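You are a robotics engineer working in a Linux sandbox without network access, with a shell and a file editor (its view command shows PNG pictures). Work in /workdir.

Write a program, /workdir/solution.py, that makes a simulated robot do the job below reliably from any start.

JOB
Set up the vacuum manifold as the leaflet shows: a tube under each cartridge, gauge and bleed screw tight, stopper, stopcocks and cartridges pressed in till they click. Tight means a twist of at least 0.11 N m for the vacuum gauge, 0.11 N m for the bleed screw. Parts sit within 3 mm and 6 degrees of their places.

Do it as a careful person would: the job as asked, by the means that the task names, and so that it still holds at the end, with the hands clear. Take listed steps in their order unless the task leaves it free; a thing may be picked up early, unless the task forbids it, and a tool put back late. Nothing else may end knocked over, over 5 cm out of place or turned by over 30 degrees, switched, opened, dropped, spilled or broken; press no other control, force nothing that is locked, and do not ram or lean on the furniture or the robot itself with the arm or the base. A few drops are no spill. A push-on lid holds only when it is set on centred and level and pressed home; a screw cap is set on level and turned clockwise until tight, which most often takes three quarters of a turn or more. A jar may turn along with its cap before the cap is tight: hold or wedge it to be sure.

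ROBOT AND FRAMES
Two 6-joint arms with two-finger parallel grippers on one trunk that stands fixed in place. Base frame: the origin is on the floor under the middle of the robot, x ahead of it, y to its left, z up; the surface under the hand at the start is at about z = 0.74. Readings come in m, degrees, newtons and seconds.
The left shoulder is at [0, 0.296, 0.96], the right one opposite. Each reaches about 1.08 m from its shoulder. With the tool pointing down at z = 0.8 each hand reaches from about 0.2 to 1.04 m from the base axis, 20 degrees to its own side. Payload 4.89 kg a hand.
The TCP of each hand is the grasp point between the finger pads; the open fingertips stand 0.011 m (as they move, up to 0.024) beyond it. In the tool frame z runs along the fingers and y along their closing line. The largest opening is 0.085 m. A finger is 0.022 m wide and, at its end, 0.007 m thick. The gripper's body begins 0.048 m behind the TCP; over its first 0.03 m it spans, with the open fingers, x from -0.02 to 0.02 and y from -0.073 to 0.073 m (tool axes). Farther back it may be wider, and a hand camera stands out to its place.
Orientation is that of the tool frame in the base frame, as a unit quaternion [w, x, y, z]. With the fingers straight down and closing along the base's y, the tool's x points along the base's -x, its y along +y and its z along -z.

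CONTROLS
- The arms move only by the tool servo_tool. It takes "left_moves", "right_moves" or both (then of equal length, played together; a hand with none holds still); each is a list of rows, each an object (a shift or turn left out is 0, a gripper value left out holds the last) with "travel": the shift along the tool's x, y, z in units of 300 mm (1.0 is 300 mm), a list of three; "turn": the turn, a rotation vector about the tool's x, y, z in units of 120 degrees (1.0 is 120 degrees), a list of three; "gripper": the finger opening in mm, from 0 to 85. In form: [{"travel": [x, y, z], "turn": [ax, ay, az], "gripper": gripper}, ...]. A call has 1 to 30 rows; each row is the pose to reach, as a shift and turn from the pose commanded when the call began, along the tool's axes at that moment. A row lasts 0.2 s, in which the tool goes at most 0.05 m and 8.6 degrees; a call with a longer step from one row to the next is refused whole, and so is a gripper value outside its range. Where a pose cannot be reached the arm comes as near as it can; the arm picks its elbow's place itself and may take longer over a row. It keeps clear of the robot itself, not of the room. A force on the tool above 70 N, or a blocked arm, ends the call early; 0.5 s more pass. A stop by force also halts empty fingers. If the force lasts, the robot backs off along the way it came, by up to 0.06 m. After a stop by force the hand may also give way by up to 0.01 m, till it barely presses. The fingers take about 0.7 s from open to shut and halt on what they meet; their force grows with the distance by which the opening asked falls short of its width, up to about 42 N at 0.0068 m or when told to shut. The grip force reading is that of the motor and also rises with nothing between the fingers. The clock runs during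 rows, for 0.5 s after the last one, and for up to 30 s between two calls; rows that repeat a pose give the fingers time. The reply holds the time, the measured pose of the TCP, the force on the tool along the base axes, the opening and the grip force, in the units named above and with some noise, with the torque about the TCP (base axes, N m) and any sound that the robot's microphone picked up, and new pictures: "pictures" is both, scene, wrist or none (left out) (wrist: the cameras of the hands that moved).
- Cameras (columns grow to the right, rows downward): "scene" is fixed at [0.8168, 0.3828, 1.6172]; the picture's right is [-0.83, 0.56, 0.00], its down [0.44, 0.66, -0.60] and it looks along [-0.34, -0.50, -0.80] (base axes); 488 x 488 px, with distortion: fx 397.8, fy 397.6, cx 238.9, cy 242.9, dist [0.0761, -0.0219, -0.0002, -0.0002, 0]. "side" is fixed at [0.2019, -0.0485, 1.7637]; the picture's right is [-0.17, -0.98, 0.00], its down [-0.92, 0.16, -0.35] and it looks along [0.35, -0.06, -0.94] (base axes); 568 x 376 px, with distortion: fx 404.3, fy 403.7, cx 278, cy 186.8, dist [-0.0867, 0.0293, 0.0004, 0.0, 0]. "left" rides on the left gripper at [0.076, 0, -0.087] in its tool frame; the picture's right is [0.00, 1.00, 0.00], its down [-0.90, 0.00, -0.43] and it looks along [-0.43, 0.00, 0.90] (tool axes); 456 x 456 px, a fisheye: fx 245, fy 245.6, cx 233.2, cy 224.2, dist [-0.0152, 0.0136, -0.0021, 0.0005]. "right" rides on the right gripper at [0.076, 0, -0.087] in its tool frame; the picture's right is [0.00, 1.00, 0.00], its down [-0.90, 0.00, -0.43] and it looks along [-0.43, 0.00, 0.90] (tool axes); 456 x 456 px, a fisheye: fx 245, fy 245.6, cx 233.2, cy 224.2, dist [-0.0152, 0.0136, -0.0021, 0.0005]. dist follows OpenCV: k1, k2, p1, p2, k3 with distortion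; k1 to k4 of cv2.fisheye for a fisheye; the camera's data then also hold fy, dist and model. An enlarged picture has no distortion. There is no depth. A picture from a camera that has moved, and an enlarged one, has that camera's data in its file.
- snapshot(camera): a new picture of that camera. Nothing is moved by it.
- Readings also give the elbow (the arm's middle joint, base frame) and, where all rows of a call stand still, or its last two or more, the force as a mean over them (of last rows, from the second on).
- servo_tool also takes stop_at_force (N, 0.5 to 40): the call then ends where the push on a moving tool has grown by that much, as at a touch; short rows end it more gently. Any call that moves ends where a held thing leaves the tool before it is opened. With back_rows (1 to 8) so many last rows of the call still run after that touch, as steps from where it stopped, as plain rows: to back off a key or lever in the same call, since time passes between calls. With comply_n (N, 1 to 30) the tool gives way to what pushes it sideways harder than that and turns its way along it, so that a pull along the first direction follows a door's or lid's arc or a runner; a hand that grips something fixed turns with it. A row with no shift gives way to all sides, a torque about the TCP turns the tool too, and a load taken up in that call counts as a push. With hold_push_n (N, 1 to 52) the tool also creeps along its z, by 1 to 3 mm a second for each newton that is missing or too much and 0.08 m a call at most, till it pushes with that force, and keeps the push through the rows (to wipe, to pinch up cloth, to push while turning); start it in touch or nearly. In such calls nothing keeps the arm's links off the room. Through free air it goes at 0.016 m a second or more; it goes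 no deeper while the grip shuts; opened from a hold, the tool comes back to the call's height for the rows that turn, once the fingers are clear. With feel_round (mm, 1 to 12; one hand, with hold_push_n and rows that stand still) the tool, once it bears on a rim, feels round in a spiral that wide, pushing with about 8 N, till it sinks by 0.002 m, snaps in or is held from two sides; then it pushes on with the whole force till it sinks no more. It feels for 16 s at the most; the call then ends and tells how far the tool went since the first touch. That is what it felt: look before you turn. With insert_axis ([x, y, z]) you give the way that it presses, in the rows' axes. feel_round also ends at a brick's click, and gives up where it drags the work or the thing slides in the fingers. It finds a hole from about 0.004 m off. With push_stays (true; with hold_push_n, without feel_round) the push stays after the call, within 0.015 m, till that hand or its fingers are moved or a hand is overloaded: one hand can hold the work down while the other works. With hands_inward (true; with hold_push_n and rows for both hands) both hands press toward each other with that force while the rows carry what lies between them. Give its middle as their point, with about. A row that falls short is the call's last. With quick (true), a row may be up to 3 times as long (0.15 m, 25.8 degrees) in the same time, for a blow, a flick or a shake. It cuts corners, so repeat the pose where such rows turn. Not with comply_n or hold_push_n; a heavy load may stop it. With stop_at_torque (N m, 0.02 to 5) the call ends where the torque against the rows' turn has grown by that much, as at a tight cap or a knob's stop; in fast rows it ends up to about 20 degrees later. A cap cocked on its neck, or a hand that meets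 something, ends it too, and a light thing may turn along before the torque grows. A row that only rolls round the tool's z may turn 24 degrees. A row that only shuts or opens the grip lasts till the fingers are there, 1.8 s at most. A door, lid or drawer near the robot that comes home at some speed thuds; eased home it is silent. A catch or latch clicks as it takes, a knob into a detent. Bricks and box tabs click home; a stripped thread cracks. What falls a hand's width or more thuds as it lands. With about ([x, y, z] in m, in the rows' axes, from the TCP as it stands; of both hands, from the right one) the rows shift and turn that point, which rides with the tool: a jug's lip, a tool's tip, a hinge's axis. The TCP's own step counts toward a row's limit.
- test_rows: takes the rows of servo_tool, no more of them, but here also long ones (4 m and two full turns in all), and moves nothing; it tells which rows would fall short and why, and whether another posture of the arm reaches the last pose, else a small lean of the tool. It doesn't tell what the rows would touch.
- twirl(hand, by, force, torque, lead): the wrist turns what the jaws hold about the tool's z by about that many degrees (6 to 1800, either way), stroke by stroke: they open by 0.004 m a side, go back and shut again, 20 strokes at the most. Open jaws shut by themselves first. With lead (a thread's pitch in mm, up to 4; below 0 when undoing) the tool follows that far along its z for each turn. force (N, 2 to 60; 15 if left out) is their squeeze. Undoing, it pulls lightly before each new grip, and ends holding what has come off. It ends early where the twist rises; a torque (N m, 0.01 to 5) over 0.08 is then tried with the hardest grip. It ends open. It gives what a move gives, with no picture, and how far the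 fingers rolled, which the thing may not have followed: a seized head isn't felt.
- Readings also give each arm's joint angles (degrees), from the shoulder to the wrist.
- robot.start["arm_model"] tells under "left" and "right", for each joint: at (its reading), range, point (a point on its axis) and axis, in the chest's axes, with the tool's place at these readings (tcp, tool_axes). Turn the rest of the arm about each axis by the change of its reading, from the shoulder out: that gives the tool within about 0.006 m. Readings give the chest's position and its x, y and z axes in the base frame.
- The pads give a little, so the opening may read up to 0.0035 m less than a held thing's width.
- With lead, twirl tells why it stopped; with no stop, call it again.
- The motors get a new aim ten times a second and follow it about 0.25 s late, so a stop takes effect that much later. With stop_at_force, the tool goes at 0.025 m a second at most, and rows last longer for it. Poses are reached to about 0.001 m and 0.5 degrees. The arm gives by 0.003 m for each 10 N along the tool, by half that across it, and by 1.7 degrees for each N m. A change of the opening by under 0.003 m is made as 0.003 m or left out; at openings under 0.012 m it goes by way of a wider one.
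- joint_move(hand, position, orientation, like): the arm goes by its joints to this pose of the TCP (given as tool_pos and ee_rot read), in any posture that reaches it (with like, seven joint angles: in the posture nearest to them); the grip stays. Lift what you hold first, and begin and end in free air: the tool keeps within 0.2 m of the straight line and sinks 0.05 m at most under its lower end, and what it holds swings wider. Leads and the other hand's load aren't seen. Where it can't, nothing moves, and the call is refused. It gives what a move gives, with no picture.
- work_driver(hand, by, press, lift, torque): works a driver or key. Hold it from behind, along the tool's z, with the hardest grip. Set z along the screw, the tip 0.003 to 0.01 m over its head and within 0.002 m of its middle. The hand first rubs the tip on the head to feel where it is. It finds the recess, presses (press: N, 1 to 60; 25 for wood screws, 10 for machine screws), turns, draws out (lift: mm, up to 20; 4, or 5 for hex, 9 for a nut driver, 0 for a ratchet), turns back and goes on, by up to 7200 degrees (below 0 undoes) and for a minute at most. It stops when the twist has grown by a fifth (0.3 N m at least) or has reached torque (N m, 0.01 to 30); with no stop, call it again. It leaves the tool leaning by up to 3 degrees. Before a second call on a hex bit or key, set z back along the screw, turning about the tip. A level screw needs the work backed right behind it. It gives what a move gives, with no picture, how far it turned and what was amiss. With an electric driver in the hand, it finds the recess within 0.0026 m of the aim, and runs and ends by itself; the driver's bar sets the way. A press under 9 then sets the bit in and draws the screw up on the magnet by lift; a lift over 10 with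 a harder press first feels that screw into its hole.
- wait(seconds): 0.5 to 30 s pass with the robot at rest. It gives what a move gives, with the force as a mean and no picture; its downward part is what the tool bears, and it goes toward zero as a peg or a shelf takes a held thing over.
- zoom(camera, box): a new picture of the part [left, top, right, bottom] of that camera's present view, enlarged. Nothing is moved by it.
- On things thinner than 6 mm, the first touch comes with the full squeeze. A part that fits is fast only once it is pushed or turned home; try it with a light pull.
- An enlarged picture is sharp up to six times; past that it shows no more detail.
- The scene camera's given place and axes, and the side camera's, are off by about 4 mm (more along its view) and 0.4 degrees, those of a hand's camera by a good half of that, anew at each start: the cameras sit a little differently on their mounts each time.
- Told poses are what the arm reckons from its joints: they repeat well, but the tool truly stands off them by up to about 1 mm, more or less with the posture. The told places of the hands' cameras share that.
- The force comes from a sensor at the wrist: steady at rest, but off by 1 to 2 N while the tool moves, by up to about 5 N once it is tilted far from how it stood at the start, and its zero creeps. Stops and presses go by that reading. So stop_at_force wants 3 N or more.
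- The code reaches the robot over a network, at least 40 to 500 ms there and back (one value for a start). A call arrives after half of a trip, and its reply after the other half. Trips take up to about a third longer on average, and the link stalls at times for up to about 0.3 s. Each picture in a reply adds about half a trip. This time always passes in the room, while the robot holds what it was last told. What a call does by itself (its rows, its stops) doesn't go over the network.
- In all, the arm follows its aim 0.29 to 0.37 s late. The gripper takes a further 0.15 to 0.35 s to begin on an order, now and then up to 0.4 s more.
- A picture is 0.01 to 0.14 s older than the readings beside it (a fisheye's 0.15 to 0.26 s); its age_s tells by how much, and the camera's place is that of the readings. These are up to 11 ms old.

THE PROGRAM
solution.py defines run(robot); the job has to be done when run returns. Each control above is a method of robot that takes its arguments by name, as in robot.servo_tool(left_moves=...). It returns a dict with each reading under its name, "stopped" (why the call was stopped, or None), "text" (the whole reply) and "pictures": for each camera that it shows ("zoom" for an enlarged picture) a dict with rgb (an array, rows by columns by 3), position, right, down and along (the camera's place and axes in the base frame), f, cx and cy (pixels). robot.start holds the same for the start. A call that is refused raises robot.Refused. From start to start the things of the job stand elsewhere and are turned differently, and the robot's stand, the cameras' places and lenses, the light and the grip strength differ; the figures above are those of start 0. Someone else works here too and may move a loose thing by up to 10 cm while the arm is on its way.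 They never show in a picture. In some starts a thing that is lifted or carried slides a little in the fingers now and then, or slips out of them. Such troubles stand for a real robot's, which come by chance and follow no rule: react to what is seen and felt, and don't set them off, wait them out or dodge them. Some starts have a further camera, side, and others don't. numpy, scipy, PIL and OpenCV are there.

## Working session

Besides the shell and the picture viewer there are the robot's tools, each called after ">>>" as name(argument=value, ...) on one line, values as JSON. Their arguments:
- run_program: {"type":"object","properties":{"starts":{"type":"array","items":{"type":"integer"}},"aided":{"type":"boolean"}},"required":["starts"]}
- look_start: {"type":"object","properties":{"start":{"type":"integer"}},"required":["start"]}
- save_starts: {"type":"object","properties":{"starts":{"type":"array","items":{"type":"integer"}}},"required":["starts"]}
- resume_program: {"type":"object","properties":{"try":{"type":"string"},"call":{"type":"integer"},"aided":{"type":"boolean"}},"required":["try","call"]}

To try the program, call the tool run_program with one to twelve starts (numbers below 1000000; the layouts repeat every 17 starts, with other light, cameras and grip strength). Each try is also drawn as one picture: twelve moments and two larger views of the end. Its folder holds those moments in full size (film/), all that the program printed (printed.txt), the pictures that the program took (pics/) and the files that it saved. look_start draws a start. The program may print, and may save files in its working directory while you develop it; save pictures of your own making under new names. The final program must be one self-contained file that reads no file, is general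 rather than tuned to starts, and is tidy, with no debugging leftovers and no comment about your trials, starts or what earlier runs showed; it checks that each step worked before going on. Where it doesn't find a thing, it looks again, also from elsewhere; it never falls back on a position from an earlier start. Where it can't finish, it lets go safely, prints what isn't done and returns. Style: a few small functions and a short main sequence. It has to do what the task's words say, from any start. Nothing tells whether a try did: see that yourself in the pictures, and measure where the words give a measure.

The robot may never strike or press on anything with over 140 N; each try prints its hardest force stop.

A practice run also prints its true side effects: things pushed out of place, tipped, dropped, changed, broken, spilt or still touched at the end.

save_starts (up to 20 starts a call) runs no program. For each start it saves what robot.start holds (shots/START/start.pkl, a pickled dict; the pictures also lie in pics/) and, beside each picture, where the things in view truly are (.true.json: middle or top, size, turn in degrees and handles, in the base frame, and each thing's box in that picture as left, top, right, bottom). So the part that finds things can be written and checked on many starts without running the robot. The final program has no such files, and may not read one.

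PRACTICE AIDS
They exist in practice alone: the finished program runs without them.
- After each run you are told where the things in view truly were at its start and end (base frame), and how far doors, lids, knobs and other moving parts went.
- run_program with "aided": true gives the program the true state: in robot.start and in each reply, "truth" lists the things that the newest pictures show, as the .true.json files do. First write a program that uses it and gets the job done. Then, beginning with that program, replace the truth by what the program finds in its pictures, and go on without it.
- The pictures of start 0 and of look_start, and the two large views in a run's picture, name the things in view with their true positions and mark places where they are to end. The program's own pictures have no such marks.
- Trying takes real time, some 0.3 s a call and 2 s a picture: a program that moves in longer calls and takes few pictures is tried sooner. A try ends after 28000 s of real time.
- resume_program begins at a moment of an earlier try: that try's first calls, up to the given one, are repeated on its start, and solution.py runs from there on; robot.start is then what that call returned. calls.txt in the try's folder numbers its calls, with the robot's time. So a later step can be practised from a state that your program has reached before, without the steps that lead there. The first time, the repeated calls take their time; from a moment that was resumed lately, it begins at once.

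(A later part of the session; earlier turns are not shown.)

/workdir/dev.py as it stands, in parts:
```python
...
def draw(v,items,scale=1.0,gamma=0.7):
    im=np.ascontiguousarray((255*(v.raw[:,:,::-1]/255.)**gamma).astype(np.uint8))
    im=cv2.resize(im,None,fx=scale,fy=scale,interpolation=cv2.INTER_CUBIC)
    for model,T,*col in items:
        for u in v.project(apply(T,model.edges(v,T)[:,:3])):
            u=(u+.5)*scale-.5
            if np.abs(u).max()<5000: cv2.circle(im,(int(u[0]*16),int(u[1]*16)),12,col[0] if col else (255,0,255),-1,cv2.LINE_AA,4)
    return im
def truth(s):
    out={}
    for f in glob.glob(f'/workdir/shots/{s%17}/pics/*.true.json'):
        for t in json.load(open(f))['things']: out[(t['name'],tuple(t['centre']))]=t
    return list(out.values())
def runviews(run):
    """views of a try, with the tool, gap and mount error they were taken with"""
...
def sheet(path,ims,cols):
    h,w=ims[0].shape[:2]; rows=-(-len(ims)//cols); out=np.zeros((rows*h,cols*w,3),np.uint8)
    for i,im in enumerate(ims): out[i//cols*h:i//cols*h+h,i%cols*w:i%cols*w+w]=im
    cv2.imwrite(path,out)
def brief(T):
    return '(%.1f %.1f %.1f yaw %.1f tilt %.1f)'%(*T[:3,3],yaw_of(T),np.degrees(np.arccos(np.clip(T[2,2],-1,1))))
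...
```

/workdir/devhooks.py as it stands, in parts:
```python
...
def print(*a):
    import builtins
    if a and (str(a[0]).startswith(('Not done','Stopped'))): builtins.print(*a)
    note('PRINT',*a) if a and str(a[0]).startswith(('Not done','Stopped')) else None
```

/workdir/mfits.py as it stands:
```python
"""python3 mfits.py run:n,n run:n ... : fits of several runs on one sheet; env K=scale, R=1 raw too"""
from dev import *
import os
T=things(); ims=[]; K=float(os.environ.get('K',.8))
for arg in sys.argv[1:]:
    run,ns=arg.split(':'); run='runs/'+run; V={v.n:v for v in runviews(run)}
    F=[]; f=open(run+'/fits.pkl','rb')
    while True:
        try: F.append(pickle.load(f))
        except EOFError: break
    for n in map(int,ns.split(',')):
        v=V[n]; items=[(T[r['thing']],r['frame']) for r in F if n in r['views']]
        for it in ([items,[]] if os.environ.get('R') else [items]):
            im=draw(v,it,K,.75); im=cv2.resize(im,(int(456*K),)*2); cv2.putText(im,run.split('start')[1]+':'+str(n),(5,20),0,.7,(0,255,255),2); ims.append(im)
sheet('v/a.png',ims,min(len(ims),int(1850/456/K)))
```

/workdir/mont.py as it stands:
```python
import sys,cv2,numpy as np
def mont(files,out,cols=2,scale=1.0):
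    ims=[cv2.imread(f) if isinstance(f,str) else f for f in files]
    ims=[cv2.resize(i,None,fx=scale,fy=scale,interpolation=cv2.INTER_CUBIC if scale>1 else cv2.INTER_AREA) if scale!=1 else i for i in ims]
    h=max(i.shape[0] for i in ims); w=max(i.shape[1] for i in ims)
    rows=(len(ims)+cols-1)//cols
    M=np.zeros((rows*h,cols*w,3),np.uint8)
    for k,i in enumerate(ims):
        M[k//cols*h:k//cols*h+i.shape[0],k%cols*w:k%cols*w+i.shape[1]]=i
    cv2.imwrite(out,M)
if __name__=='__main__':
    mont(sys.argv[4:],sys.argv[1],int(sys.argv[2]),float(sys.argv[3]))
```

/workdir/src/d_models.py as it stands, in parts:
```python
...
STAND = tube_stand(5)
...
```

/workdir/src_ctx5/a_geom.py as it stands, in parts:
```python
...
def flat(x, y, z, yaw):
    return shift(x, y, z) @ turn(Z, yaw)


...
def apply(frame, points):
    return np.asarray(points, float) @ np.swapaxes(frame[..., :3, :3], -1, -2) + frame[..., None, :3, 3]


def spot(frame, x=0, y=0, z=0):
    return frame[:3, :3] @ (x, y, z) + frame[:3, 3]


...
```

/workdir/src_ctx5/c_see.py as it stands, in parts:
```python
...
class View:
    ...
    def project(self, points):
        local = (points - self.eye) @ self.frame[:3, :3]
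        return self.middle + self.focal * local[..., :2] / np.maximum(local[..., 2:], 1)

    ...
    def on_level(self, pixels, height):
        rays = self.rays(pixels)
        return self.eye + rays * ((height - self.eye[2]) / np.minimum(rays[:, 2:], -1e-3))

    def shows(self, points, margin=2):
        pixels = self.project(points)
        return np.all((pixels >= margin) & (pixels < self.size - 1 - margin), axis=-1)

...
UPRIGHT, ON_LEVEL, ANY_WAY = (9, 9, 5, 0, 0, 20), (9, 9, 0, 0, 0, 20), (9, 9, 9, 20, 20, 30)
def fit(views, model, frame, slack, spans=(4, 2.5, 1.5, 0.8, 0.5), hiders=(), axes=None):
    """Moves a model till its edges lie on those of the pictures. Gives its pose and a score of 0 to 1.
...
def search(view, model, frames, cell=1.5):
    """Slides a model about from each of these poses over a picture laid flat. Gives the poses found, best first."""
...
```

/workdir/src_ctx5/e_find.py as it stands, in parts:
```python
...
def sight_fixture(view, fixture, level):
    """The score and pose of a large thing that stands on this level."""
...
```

```bash
cd /workdir; N=1 ./lg 025_start0 "" 100 150 | grep -v -E "plan|measure"; grep -n "heard" runs/025_start0/log.txt | cut -c1-170
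```

```text
## ===== red cartridge call 570 t 0.00
## carrier lid 0.89 (616.9 -14.9 831.6 -92.0 0.0) d[0.8 0.8 1.3 | 0.0 0.0 -0.3]
## held red cartridge 0.46 d[0.0 -0.5 0.7 | 0.4 0.1 -0.2] gap 15.70
## rel right 0.52 0.71 stop [-70.81 -0.32 56. ] tip [-68.63 0.18 60.77]
## probe 0 0 6.71 [ 0.41 -0.47] [-0.38 -0.71 5.9 ] 0 0
## probe 1.50 0 6.41 [-0.22 0.16] [ 0.22 -0.49 7. ] 0 0
## probe -1.50 0 8.51 [0.58 0.18] [ 2.67 -1.91 12.7 ] 0 0
## probe 0 1.50 4.31 [-0.74 -0.61] [-0.56 -1.12 9.3 ] 0 0
## probe 0 -1.50 5.11 [-0.19 0.91] [ 1.73 -0.74 6.2 ] 0 0
## probe 2.50 0 5.11 [-0.2 -0.41] [ 0.41 -0.19 6.4 ] 0 0
## probe -2.50 0 9.21 [ 0.59 -0.05] [ 0.8 -0.07 14.2 ] 0 0
## probe 0 2.50 9.01 [-1.06 -1.12] [ 1.56 -1.65 14.4 ] 0 0
## probe 0 -2.50 8.31 [1.53 1.47] [ 2.03 -0.83 13. ] 0 0
## probe 3.50 0 7.21 [ 0.81 -0.64] [ 2.92 -0.6 11.9 ] 0 0
## probe -3.50 0 7.31 [0.08 0.1 ] [-1.84 1.24 12.8 ] 0 0
## push 6.91 [ -3.48 -0.62 -17.8 ] 0 0
## ===== yellow cartridge call 628 t 1404.50
## held yellow cartridge 0.53 d[0.0 -0.1 -0.3 | -0.0 -0.1 0.2] gap 15.70
## held yellow cartridge 0.52 d[0.0 -0.2 0.1 | -0.0 -0.0 0.2] gap 15.70
## offered yellow cartridge 0.51 d[-2.4 1.3 -1.4 | 1.6 4.8 0.0]
## carrier lid 0.85 (616.2 -14.2 829.9 -91.6 0.0) d[-0.7 -0.7 -1.7 | -0.0 0.0 0.3]
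## held yellow cartridge 0.43 d[0.0 0.3 0.2 | 0.4 0.0 -0.4] gap 15.10
## slid 0 0.59 d[-0.0 0.3 0.2 | 0.4 3.6 -0.5]
## rel left 0.69 0.71 stop [-42.19 0. 56.01] tip [-42.26 0.38 59.5 ]
## probe 0 0 6.09 [0.22 0.4 ] [-1.48 -0.84 5.5 ] 0 0
## probe 1.50 0 5.79 [-0.66 -0.18] [-3.09 -0.49 6.3 ] 0 0
## probe -1.50 0 5.59 [ 0.64 -0.33] [0.44 2.11 6.7 ] 0 0
## probe 0 1.50 5.69 [-0. -0.3] [-0.17 -1.21 6.8 ] 0 0
## probe 0 -1.50 5.39 [0.04 1.1 ] [-1.81 0.45 7.7 ] 0 0
## probe 2.50 0 9.19 [0.93 0.09] [-1.83 -2.45 14.4 ] 0 0
## probe -2.50 0 3.99 [1.03 0.05] [ 0.05 -1.8 7.4 ] 0 0
## probe 0 2.50 9.29 [0.45 0.21] [ 0.56 -1.98 14.2 ] 1 1
## ===== blue cartridge call 684 t 1513.40
## held blue cartridge 0.55 d[0.0 0.1 0.2 | -0.0 -0.1 -0.0] gap 15.70
## held blue cartridge 0.53 d[0.0 -0.2 0.2 | 0.0 -0.1 0.2] gap 15.70
## offered blue cartridge 0.65 d[0.2 1.4 -1.0 | 0.4 0.3 0.0]
## carrier lid 0.78 (616.0 -12.8 829.9 -91.6 0.0) d[-1.4 -0.2 0.0 | -0.0 0.0 0.0]
## held blue cartridge 0.57 d[0.0 -0.0 -0.3 | 0.4 0.0 -0.4] gap 15.70
## rel left 0.58 0.68 stop [14.59 -0.36 56. ] tip [13.69 -0.57 59.88]
## probe 0 0 5.65 [0.12 0.04] [2.09 0.36 6.4 ] 0 0
## probe 1.50 0 5.65 [-0.69 0.26] [-1.37 -1.04 7.6 ] 0 0
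## probe -1.50 0 5.75 [1.42 0.14] [2.89 0.48 7.4 ] 0 0
## probe 0 1.50 6.05 [0.27 0.25] [0.2 0.11 8.4 ] 0 1
## probe 0 -1.50 6.15 [0.44 0.85] [-1.1 0.07 8.7 ] 0 1
## probe 2.50 0 5.95 [-0.2 0.61] [-0.27 -0.91 9.4 ] 0 1
## probe -2.50 0 9.25 [ 0.53 -0.21] [-1.86 -1.55 16.3 ] 1 1
## ===== purple cartridge call 740 t 1629.10
## held purple cartridge 0.58 d[-0.0 -0.3 -1.0 | 0.0 0.3 0.5] gap 15.10
## held purple cartridge 0.54 d[0.0 -0.0 0.3 | 0.0 -0.3 0.0] gap 15.10
## offered purple cartridge 0.66 d[0.3 0.1 0.3 | 0.5 0.7 0.0]
## carrier lid 0.77 (616.0 -12.8 829.8 -91.6 0.0) d[0.0 -0.0 -0.2 | -0.0 0.0 0.0]
## held purple cartridge 0.60 d[0.0 0.1 0.8 | 0.1 -0.0 -0.1] gap 15.10
## rel left 0.61 0.72 stop [41.8 0.12 56. ] tip [41.64 0.58 59.93]
## probe 0 0 6.67 [0.97 0.2 ] [ 1.84 -1.55 6.7 ] 0 0
## probe 1.50 0 5.67 [-0.33 0.31] [-1.1 -0.03 7.3 ] 0 0
## probe -1.50 0 9.27 [0.67 0.15] [ 0.04 -1.4 14. ] 0 0
## probe 0 1.50 9.47 [-0.24 -0.83] [-0.82 -2.72 17.8 ] 0 0
## probe 0 -1.50 0.47 [0.48 1.59] [ 3.47 1.1 -3.2 ] 1 0
## PRINT Not done: nothing
78:627 1402.4s r servo moves=2 -> (614.2 37.7 946.3 yaw -106.4 tilt 134.3) gap 27.2 F[-1.2 -1.5  1.1] T[ 0.01 -0.11 -0.04]  heard: thud
149:680 1505.3s l servo moves=7 -> (614.1 18.2 941.3 yaw -107.4 tilt 131.8) gap 15.1 F[ 2.2 -3.5 -0.9] T[-0.03 -0.01  0.22]  heard: pop
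150:681 1506.6s l servo moves=3 -> (616.6 14.2 946.9 yaw -107.5 tilt 130.9) gap 15.1 F[ 1.9 -0.4  0. ] T[0.03 0.11 0.27]  heard: snap
154:684 1513.4s l servo moves=7 -> (605.1 -25.2 974.1 yaw -107.5 tilt 130.9) gap 29.1 F[ 1.1 -0.1 -0.4] T[0.06 0.03 0.19]  heard: thud
210:727 1603.7s l servo moves=7 -> (612.2 -37.6 946.0 yaw -107.5 tilt 135.0) gap 15.7 F[ 1.1 -1.1 -0.1] T[0.12 0.05 0.2 ]  heard: pop
224:738 1625.2s l servo moves=10 -> (612.3 -37.2 944.1 yaw -107.2 tilt 134.4) gap 15.7 F[-1.   1.5 16.5] T[0.44 0.05 0.2 ]  heard: snap
305:801 1754.1s l servo moves=10 -> (611.4 -68.4 936.1 yaw -106.5 tilt 135.1) gap 15.1 F[ 2.7 -0.6 15.5] T[ 0.33 -0.08  0.22]  heard: snap
```

```bash
cd /workdir; T=1 ./lg 023_start6 "===== rack" 42 150 | cut -c1-150 | sed -n 2,40p; T=1 ./cx 023_start7 "rack caught" 7 9; T=1 ./cx 023_start3 "rack caught" 7 9
```

```text
## plan rack left seat w 6 room 31.34 (779.2 73.0 817.2 179.8 180.0)
31 114.2s r n12 -> (399.9 -339.8 1099.5 179.9 179.9) gap 85.1 F[ 0.4 -0.1 0.6] T[0.02 0.07 0. ] 
32 118.6s l n18 -> (778.6 72.2 862.5 180.0 179.9) gap 36.3 F[-0.1 -0.2 0.2] T[0.04 0. 0.01] 
## measure rack 0.80 (778.8 -29.6 739.9 89.9 0.0) was (778.9 -28.0 740.0 89.8 0.0)
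## plan rack left seat w 6 room 32.60 (779.0 71.4 817.1 179.9 180.0)
35 120.2s l n3 -> (778.2 71.3 862.3 179.5 179.9) gap 26.4 F[ 0.2 0.8 -0.1] T[-0.11 0.05 0.01] 
36 122.5s l n8 saf=8 -> (779.5 70.9 825.5 180.0 179.8) gap 26.4 F[0. 0.4 0.3] T[-0.09 0.01 0.02] 
37 124.6s l n7 saf=6 -> (778.7 71.2 817.4 180.0 179.8) gap 26.4 F[0.2 0.3 0.2] T[-0.02 0.05 0.01] 
38 126.3s l n2 -> (778.7 71.2 817.5 180.0 179.9) gap 5.9 F[0.3 0.3 0.3] T[-0.02 0.04 0.01] 
39 127.6s l n3 -> (779.2 71.5 831.3 -180.0 179.6) gap 5.9 F[-0.1 -0.1 -2. ] T[ 0.2 -0.01 -0.02] 
40 129.5s l n6 -> (778.5 72.0 875.7 -180.0 179.8) gap 5.9 F[ 0.3 0.5 -1.9] T[0.11 0.04 0. ] 
41 131.7s l n7 -> (664.0 61.2 941.4 -180.0 179.8) gap 5.9 F[-0.1 0.3 -2.2] T[0.16 0. 0.03] 
## carrier tank 0.53 (662.6 -40.5 740.5 -90.6 0.0) d[0.4 -1.4 0.5 | -0.0 0.0 -0.4]
44 133.2s l n3 -> (662.9 60.3 926.7 179.5 179.8) gap 5.9 F[ 0.1 0.1 -1.9] T[0.18 0.02 0.01] 
## held rack 0.79 d[0.4 -0.4 -1.4 | -0.5 0.3 0.1] gap 5.90
47 134.8s l n3 -> (663.7 60.8 918.3 179.5 179.2) gap 5.9 F[-0.1 0. -1.9] T[ 0.21 -0.02 0.01] 
48 139.4s l n17 saf=6 -> (664.1 61.1 835.5 179.7 176.1) gap 11.2 F[0.5 1.8 1.2] T[-0.5 0.07 0.03] STOP 17 force |
49 140.9s l n12 saf=5 -> (664.4 61.4 835.5 179.6 175.0) gap 10.3 F[0.4 0.6 1. ] T[-0.46 0.06 0.01] STOP 4 force |
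## touch rack 9.85
50 144.4s l n14 -> (664.1 59.1 925.5 179.5 176.3) gap 5.9 F[-0.2 0.2 -2.4] T[ 0.16 -0.01 -0.02] 
## TROUBLE the rack caught on its way in
51 145.7s l n3 -> (664.1 58.7 940.8 179.5 179.4) gap 5.9 F[ 0.5 0.1 -2.5] T[0.18 0.12 0.02] 
## carrier tank 0.51 (662.0 -40.8 740.2 -90.9 0.0) d[0.3 -0.6 -0.3 | -0.0 0.0 -0.3]
54 147.2s l n3 -> (663.4 59.1 925.6 179.1 179.7) gap 5.9 F[ 0.1 0.3 -2.2] T[0.15 0. 0.02] 
## held rack 0.82 d[0.1 0.0 1.3 | -0.2 0.2 -0.1] gap 5.90
57 148.8s l n3 -> (663.2 59.7 919.6 179.1 179.5) gap 5.9 F[ 0.1 0.1 -1.8] T[0.16 0.01 0.03] 
58 153.2s l n17 saf=6 -> (663.9 60.0 838.8 179.2 177.9) gap 12.1 F[0.6 1.2 1.2] T[-0.48 0.17 0.03] STOP 17 force |
59 154.6s l n14 saf=5 -> (664.3 59.9 838.9 179.1 176.9) gap 11.7 F[0.1 1.4 0.8] T[-0.55 0.1 0.01] STOP 4 force |
## touch rack 12.26
60 158.0s l n13 -> (663.8 58.2 925.1 179.1 178.0) gap 5.9 F[-0.2 0.1 -2.2] T[ 0.18 -0.02 0.01] 
## TROUBLE the rack caught on its way in
61 159.3s l n3 -> (663.9 59.1 940.9 179.1 179.4) gap 5.9 F[-0.5 -0.4 -2.2] T[ 0.23 -0.07 -0.02] 
## carrier tank 0.49 (661.9 -40.9 740.1 -90.9 0.0) d[0.1 -0.1 -0.1 | -0.0 0.0 -0.1]
64 160.8s l n3 -> (662.8 59.4 925.4 179.1 179.5) gap 5.9 F[ 0.4 0.1 -1.9] T[0.17 0.06 0.04] 
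## held rack 0.80 d[0.4 0.2 1.1 | -0.1 0.8 -0.1] gap 5.90
67 162.4s l n3 -> (663.7 59.4 919.9 179.1 178.4) gap 5.9 F[ 0.3 0. -1.9] T[0.18 0.05 0. ] 
68 166.7s l n17 saf=6 -> (663.8 60.0 840.4 179.2 177.5) gap 11.2 F[0.7 0.7 1.7] T[-0.39 0.13 0. ] STOP 17 force |
69 168.0s l n14 saf=5 -> (664.0 60.4 839.7 179.2 176.7) gap 11.2 F[0.1 1.1 1. ] T[-0.5 0.04 0.05] STOP 4 force |
## touch rack 12.09
## carrier tank 0.62 (709.4 -20.6 740.3 -89.2 0.0) d[-0.5 -2.7 0.3 | -0.0 0.0 -0.7]
46 139.0s r n3 -> (708.8 80.9 926.9 -179.3 179.8) gap 6.0 F[ 0.1 0. -1. ] T[0.19 0.02 0. ] 
## held rack 0.83 d[0.3 -0.0 -0.3 | -0.7 0.1 0.2] gap 6.00
49 141.0s r n3 -> (709.5 81.3 919.4 -179.3 179.1) gap 6.0 F[ 0. 0.4 -1.2] T[0.15 0.02 0.01] 
50 143.3s r n17 saf=6 -> (708.7 81.3 893.9 -179.1 176.0) gap 6.4 F[1.7 0. 1.3] T[-0.58 -0.03 0.01] STOP 8 force |
## touch rack 67.41
51 145.5s r n7 -> (708.6 80.4 925.7 -179.1 177.5) gap 6.0 F[ 0.2 0.3 -1.7] T[ 0.16 0.03 -0.04] 
## TROUBLE the rack caught on its way in
52 147.0s r n3 -> (707.5 80.0 941.2 -179.1 179.6) gap 6.0 F[ 0. 0.5 -1.2] T[ 0.12 0.01 -0.01] 
## carrier tank 0.56 (710.2 -20.1 740.6 -89.0 0.0) d[-0.4 0.8 0.4 | -0.0 0.0 0.2]
55 149.0s r n3 -> (709.4 81.1 926.5 -179.1 179.8) gap 6.0 F[ 0.2 0.5 -0.7] T[0.12 0.04 0. ] 
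## held rack 0.83 d[0.5 -0.0 -0.8 | -0.1 0.2 0.0] gap 6.00
58 151.0s r n3 -> (709.4 81.4 918.3 -178.6 179.6) gap 6.0 F[ 0.4 0.5 -1.3] T[0.12 0.07 0. ] 
59 155.4s r n17 saf=6 -> (709.8 82.2 833.3 -178.6 179.6) gap 6.0 F[-0.8 -0.3 -0.9] T[0.14 0. 0.01] 
60 157.8s r n11 saf=5 -> (709.6 82.2 826.8 -178.6 179.5) gap 6.0 F[0.1 0.3 1. ] T[0.01 0.03 0.01] STOP 9 force |
## touch rack 0.69
61 160.3s r n8 hold_push_n=8 insert_axis=[0.005927039819549233, 0.006071016495327757, 0.9999640058310554] -> (709.6 82.2 826.8 -178.6 179.6) gap 6.0 F[-1.1 -0.4 6.7] T[-0
--
## carrier tank 0.63 (708.6 -32.3 741.7 -87.9 0.0) d[0.3 -0.5 1.7 | -0.0 -0.0 0.2]
38 124.7s r n3 -> (712.4 -132.5 928.6 -177.7 179.7) gap 6.0 F[-0.1 -0.2 -1.4] T[-0.14 -0.05 0.02] 
## held rack 0.81 d[0.6 0.6 1.6 | 0.5 0.3 -0.1] gap 6.00
41 126.6s r n3 -> (712.1 -133.9 922.8 -177.7 179.2) gap 6.0 F[ 0. -0.4 -1.6] T[-0.12 -0.02 0.01] 
42 128.3s r n18 saf=6 -> (712.6 -134.8 910.4 -177.7 178.9) gap 6.0 F[-0.8 -0.7 -2.6] T[-0.12 0.08 -0.01] STOP 5 force |
## touch rack 80.88
43 130.0s r n5 -> (712.5 -133.6 930.3 -177.7 179.2) gap 6.0 F[-0.2 -0.3 -2.5] T[-0.14 -0.04 0. ] 
## TROUBLE the rack caught on its way in
44 131.4s r n3 -> (712.8 -132.6 944.8 -177.7 179.2) gap 6.0 F[ 0.2 0.2 -1.9] T[-0.21 0.01 -0.01] 
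## carrier tank 0.68 (708.2 -33.2 742.8 -88.1 0.0) d[0.9 -0.4 1.2 | -0.0 -0.0 -0.2]
47 133.4s r n3 -> (711.9 -133.6 930.9 -178.2 179.5) gap 6.0 F[ 0.2 -0.2 -1.3] T[-0.15 0.01 0.01] 
## held rack 0.84 d[-0.5 0.5 0.6 | -0.1 0.2 0.0] gap 6.00
50 135.4s r n3 -> (711.6 -134.7 924.1 -178.2 179.5) gap 6.0 F[ 0.3 -0.2 -1.7] T[-0.15 0.02 0.02] 
51 139.6s r n17 saf=6 -> (711.8 -134.4 838.9 -178.2 179.5) gap 6.0 F[ 0. -0.3 -1.4] T[-0.16 -0.01 0.02] 
52 142.4s r n11 saf=5 -> (711.7 -135.0 830.2 -178.1 179.2) gap 6.0 F[ 0.3 -0.1 -1.6] T[-0.16 0.03 0.03] STOP 10 force |
## touch rack -1.05
53 144.8s r n8 hold_push_n=8 insert_axis=[0.008201203389644132, -0.011859955755087513, 0.9998960354519107] -> (711.9 -135.0 830.1 -178.1 179.2) gap 6.0 F[-1.8 -0.4 5.9] T
--
```

```bash
cd /workdir; Z=1 ./lg 025_start0 "===== yellow" 44 100 | grep -E "zoom|held|offered|rel|carrier" | tr '\n' ';' | cut -c1-900; echo; Z=1 ./lg 025_start0 "===== red" 24 100 | grep -E "zoom|held|offered|rel|carrier" | tr '\n' ';' | cut -c1-900
```

```text
630 zoom r f=595;632 zoom r f=629;639 zoom r f=412;## held yellow cartridge 0.53 d[0.0 -0.1 -0.3 | -0.0 -0.1 0.2] gap 15.70;641 zoom r f=411;## held yellow cartridge 0.52 d[0.0 -0.2 0.1 | -0.0 -0.0 0.2] gap 15.70;643 zoom l f=645;645 zoom l f=661;## offered yellow cartridge 0.51 d[-2.4 1.3 -1.4 | 1.6 4.8 0.0];655 zoom l f=462;656 zoom l f=176;## carrier lid 0.85 (616.2 -14.2 829.9 -91.6 0.0) d[-0.7 -0.7 -1.7 | -0.0 0.0 0.3];657 zoom l f=428;## held yellow cartridge 0.43 d[0.0 0.3 0.2 | 0.4 0.0 -0.4] gap 15.10;659 zoom l f=582;## rel left 0.69 0.71 stop [-42.19 0. 56.01] tip [-42.26 0.38 59.5 ];

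573 zoom r f=605;575 zoom r f=623;577 zoom r f=622;579 zoom r f=638;587 zoom r f=391;588 zoom r f=177;
```

```bash
cd /workdir; K=1 python3 mfits.py 025_start0:641,643,645,655,656,657,659,589
```

```text
(no output)
```

View /workdir/v/a.png

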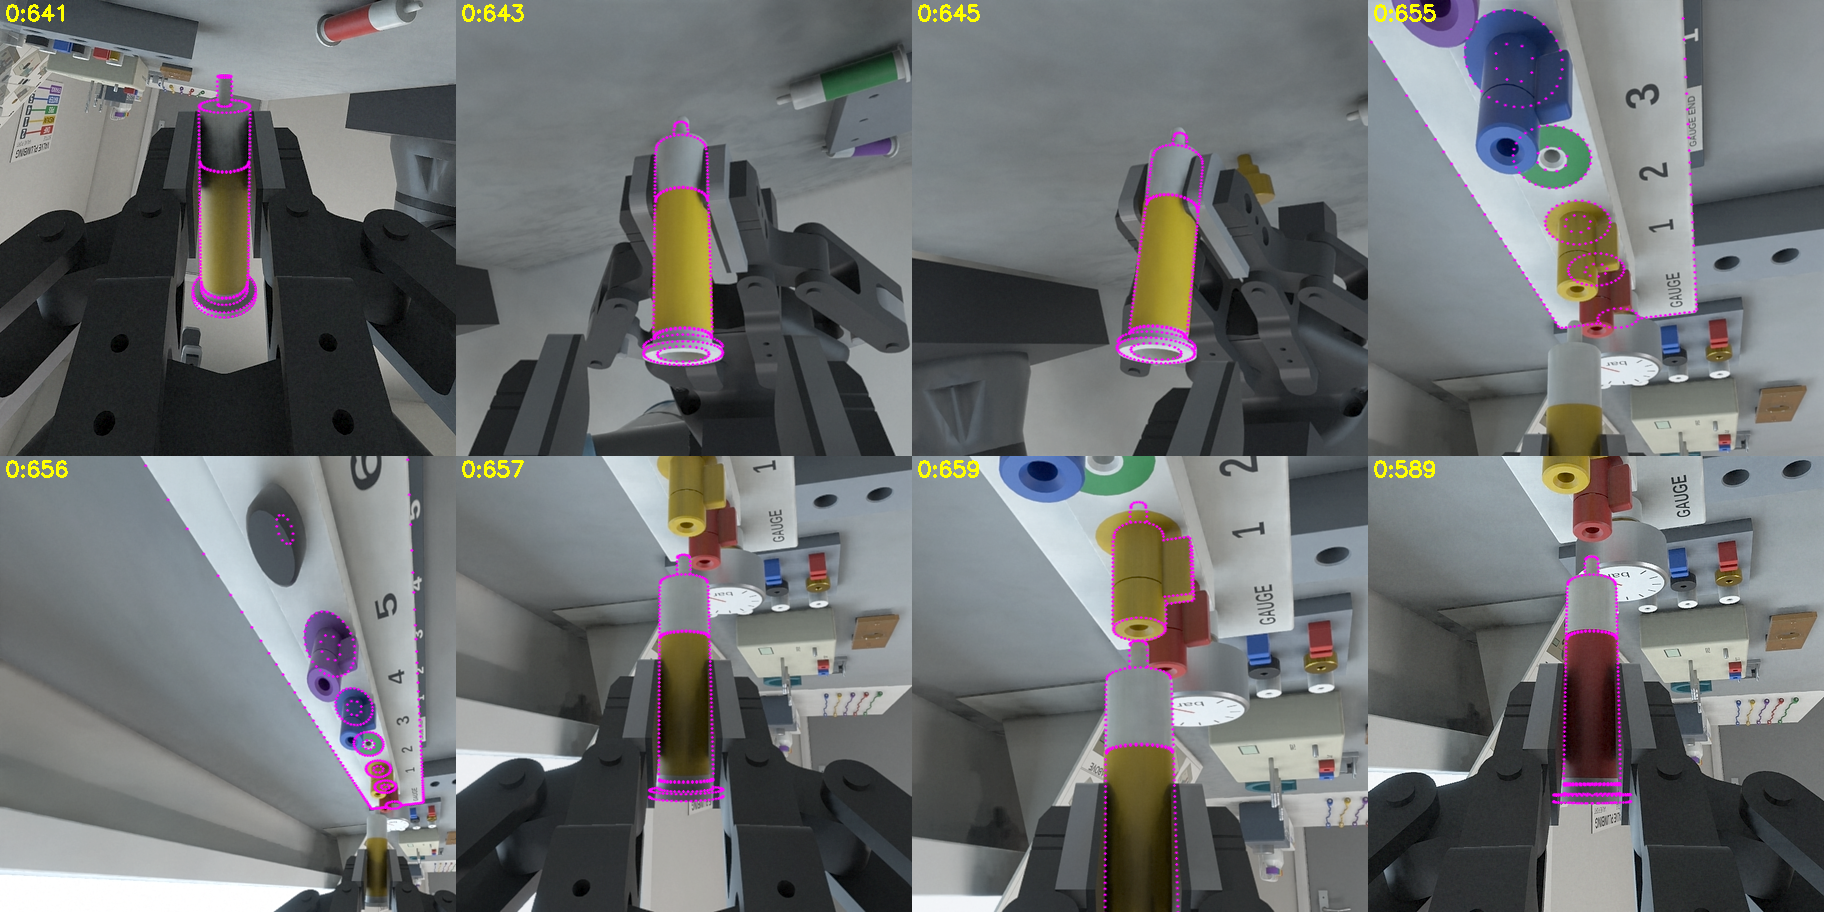

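```bash
cd /workdir; for s in 0 1 2 3 4 5 6 7 8; do echo -n "S$s "; grep -h "sight tube stand" runs/023_start$s/log.txt | sed -E 's/## sight tube stand //; s/ 740.0 yaw//; s/ tilt 0.0//' | awk '$1>0.2' | tr '\n' ';'; echo; done; for k in tank rack lid; do echo -n "$k: "; grep -h "## sight $k" runs/023_start*/log.txt | awk '$4>0.15{printf "%s ",$4}'; echo; done; python3 - <<'E'
from dev import *
for s in (1,4):
    print([ (t['centre'],t['yaw']) for t in truth(s) if 'tube' in t['name']][:5])
E
```

```text
S0 0.34 (512.7 3.3 -90.1);0.52 (560.7 196.6 176.7);0.62 (558.8 199.0 176.5);
S1 0.51 (670.6 197.6 8.5);0.36 (707.2 202.5 8.4);0.24 (666.0 392.2 -0.8);0.22 (595.8 393.9 -0.6);0.40 (670.8 194.6 -171.8);0.30 (413.2 153.5 -91.7);0.22 (846.8 -462.5 148.5);0.22 (676.8 -329.2 89.5);0.31 (671.6 193.9 8.2);0.34 (708.9 201.4 -172.1);0.39 (672.6 197.4 8.3);0.23 (694.1 168.1 68.2);0.23 (382.7 167.2 88.5);0.23 (780.9 -300.0 73.8);0.26 (581.7 -418.9 -0.2);0.24 (881.1 -487.2 96.3);0.38 (672.5 196.4 -171.7);0.32 (389.2 202.4 88.2);0.45 (671.6 196.1 7.7);0.23 (746.3 -297.0 48.8);0.23 (733.3 -309.4 -141.7);
S2 0.21 (751.7 178.8 16.9);0.28 (561.6 178.8 178.8);0.42 (712.3 177.7 0.0);0.50 (675.8 178.0 -179.9);0.27 (910.5 -530.5 96.1);0.48 (675.7 176.5 -0.2);0.44 (677.0 177.6 179.7);0.22 (793.7 -153.1 19.7);0.21 (763.1 -92.9 104.6);0.26 (419.7 77.4 107.1);0.22 (1100.9 -286.0 17.5);0.21 (437.6 -123.7 -73.3);0.24 (816.7 -556.2 147.7);0.21 (567.8 -497.6 2.7);0.22 (752.1 178.0 27.1);0.54 (675.2 177.6 -0.0);0.64 (674.8 177.8 0.1);
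S3 0.51 (729.5 198.8 -8.3);0.60 (729.5 197.4 171.9);
S4 0.21 (691.7 162.9 161.0);0.49 (549.4 220.3 -24.1);0.26 (582.1 313.4 88.7);0.43 (549.2 222.3 -24.3);0.22 (796.7 -294.1 76.5);0.23 (522.9 30.4 -131.7);0.21 (850.0 -233.8 104.9);0.22 (524.6 -138.0 134.1);0.43 (548.4 220.4 155.4);0.40 (547.2 219.7 155.9);0.29 (486.0 -125.0 90.3);0.22 (737.2 -88.5 85.6);0.28 (714.8 377.0 32.3);0.45 (549.1 220.9 155.5);0.22 (525.3 338.9 -90.1);0.24 (437.7 -40.3 91.0);0.24 (879.7 -487.9 95.4);0.22 (608.5 113.2 83.6);0.37 (545.8 219.7 154.9);0.31 (618.5 188.9 155.4);0.41 (550.2 220.3 155.8);0.23 (623.8 -204.1 -0.2);0.26 (450.1 -50.3 90.9);0.26 (836.9 -239.3 47.3);
S5 0.46 (730.2 199.3 -156.2);0.58 (729.9 198.0 24.1);0.66 (729.9 198.7 24.1);
S6 0.49 (747.9 163.3 175.5);0.53 (747.3 160.7 175.4);0.57 (747.5 161.0 -4.6);
S7 0.28 (600.3 -45.8 98.1);0.45 (685.5 222.6 -165.0);0.55 (686.6 222.7 14.9);0.45 (721.6 232.2 -165.0);0.56 (686.4 222.9 15.0);
S8 0.51 (735.1 189.2 5.0);0.58 (734.4 189.5 4.7);
tank: 0.61 0.66 0.57 0.66 0.66 0.49 0.64 0.66 0.65 
rack: 0.91 0.64 0.90 0.90 0.84 0.90 0.82 0.91 0.90 0.92 0.90 0.89 
lid: 0.80 0.24 0.87 0.27 0.90 0.79 0.79 0.24 0.88 0.26 0.89 0.83 0.25 0.88 
[([0.596, 0.187, 0.781], -82.0), ([0.633, 0.192, 0.781], -82.0), ([0.671, 0.198, 0.781], -82.0), ([0.709, 0.203, 0.781], -82.0), ([0.746, 0.209, 0.781], -82.0)]
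[([0.48, 0.25, 0.781], -114.0), ([0.515, 0.235, 0.781], -114.0), ([0.55, 0.219, 0.781], -114.0), ([0.584, 0.203, 0.781], -114.0), ([0.619, 0.188, 0.781], -114.0)]
```

```bash
cd /workdir; cat > t_stand.py <<'E'
from dev import *
ims=[]
for S,n,x,y,a in ((1,0,671,198,8),(4,0,550,219,-24),(2,0,676,178,0),(8,0,734,189,5)):
    P=flat(x,y,740,a); V=[v for v in runviews(f'runs/023_start{S}')[2:12] if v.shows(apply(P,STAND.marks[:,:3])).mean()>.95]
    v=V[0] if S!=8 else V[-1]
    f,sc=fit([v],STAND,P,UPRIGHT,(2.5,1.5,1)); print(S,v.n,sc,brief(f))
    c=v.project(spot(P,z=50)); K=3
    for it in ([],[(STAND,f)]):
        im=draw(v,it,K,.9); im=cv2.getRectSubPix(im,(880,450),tuple(map(float,c*K))); ims.append(im)
sheet('v/a.png',ims,2)
E
python3 t_stand.py
```

```text
1 15 0.5268174783481862 (670.4 197.1 738.2 yaw 8.4 tilt 0.0)
4 12 0.47406832624203926 (549.5 220.4 739.0 yaw -24.3 tilt 0.0)
2 15 0.5630719986747134 (672.9 178.1 735.6 yaw 0.0 tilt 0.0)
8 14 0.5789322673597348 (734.4 189.5 739.1 yaw 4.7 tilt 0.0)
```

View /workdir/v/a.png

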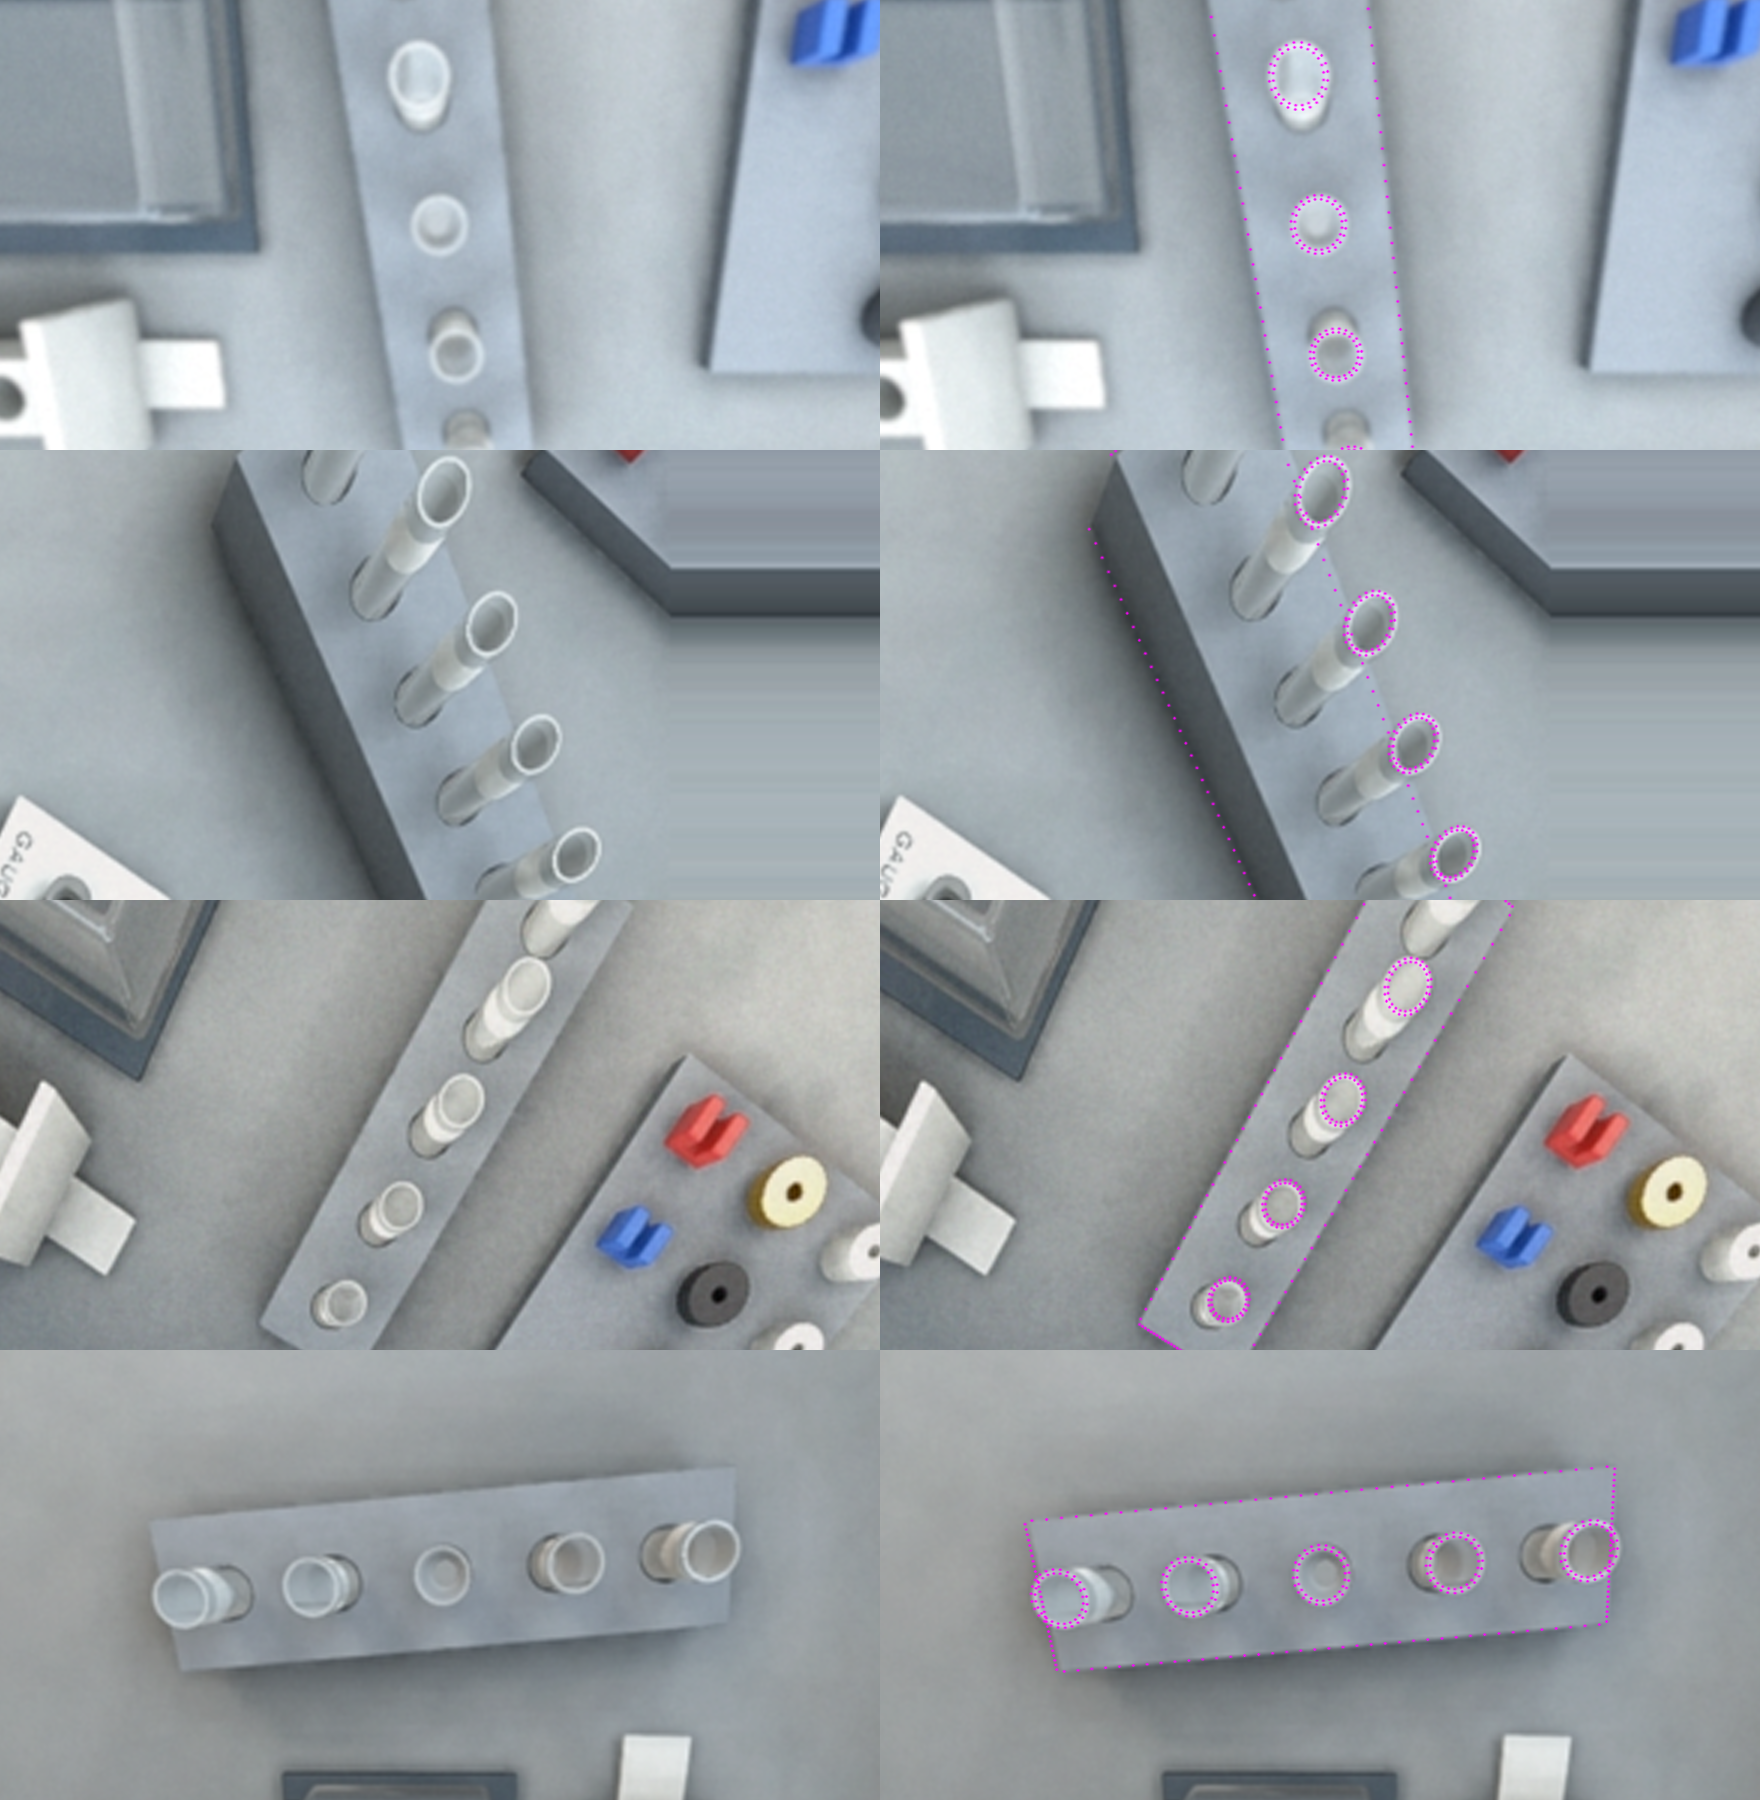

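```bash
cd /workdir; cat > t_stand.py <<'E'
from dev import *
ims=[]
P=flat(671,198,740,8)
for v in runviews('runs/023_start1')[2:9]:
    if v.shows(apply(P,STAND.marks[:,:3])).mean()<.7: continue
    sc,f=sight_fixture(v,STAND,740); g,s2=fit([v],STAND,P,UPRIGHT,(2.5,1.5,1)); print(v.n,sc,brief(f),s2,brief(g))
    print([brief(x) for x in search(v,STAND,[flat(*v.on_level(v.middle,740)[0],yaw) for yaw in range(0,360,4)])[:4]])
    ims.append(draw(v,[(STAND,f)],1.3,.9))
sheet('v/a.png',ims[:3],3)
E
python3 t_stand.py
```

```text
10 0.5057352313286807 (670.6 197.6 740.0 yaw 8.5 tilt 0.0) 0.505680153070241 (670.4 198.3 738.6 yaw 8.5 tilt 0.0)
['(671.4 198.6 740.0 yaw 8.0 tilt 0.0)', '(671.4 198.6 740.0 yaw -172.0 tilt 0.0)', '(657.9 120.6 740.0 yaw 108.0 tilt 0.0)', '(657.9 120.6 740.0 yaw -72.0 tilt 0.0)']
15 0.3556478668841336 (707.2 202.5 740.0 yaw 8.4 tilt 0.0) 0.5268174783481862 (670.4 197.1 738.2 yaw 8.4 tilt 0.0)
['(708.3 202.8 740.0 yaw 8.0 tilt 0.0)', '(708.3 202.8 740.0 yaw -172.0 tilt 0.0)', '(708.3 202.8 740.0 yaw 152.0 tilt 0.0)', '(708.3 202.8 740.0 yaw -28.0 tilt 0.0)']
17 0.2389729445039369 (666.0 392.2 740.0 yaw -0.8 tilt 0.0) 0.513533186898404 (670.0 196.5 738.3 yaw 8.4 tilt 0.0)
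['(667.1 390.9 740.0 yaw 0.0 tilt 0.0)', '(667.1 390.9 740.0 yaw 180.0 tilt 0.0)', '(587.6 350.4 740.0 yaw 88.0 tilt 0.0)', '(587.6 350.4 740.0 yaw -92.0 tilt 0.0)']
21 0.40341742234004657 (670.8 194.6 740.0 yaw -171.8 tilt 0.0) 0.4033877389143604 (670.4 195.4 738.8 yaw 8.1 tilt 0.0)
['(672.3 195.5 740.0 yaw 8.0 tilt 0.0)', '(672.3 195.5 740.0 yaw -172.0 tilt 0.0)', '(615.3 111.5 740.0 yaw 104.0 tilt 0.0)', '(615.3 111.5 740.0 yaw -76.0 tilt 0.0)']
```

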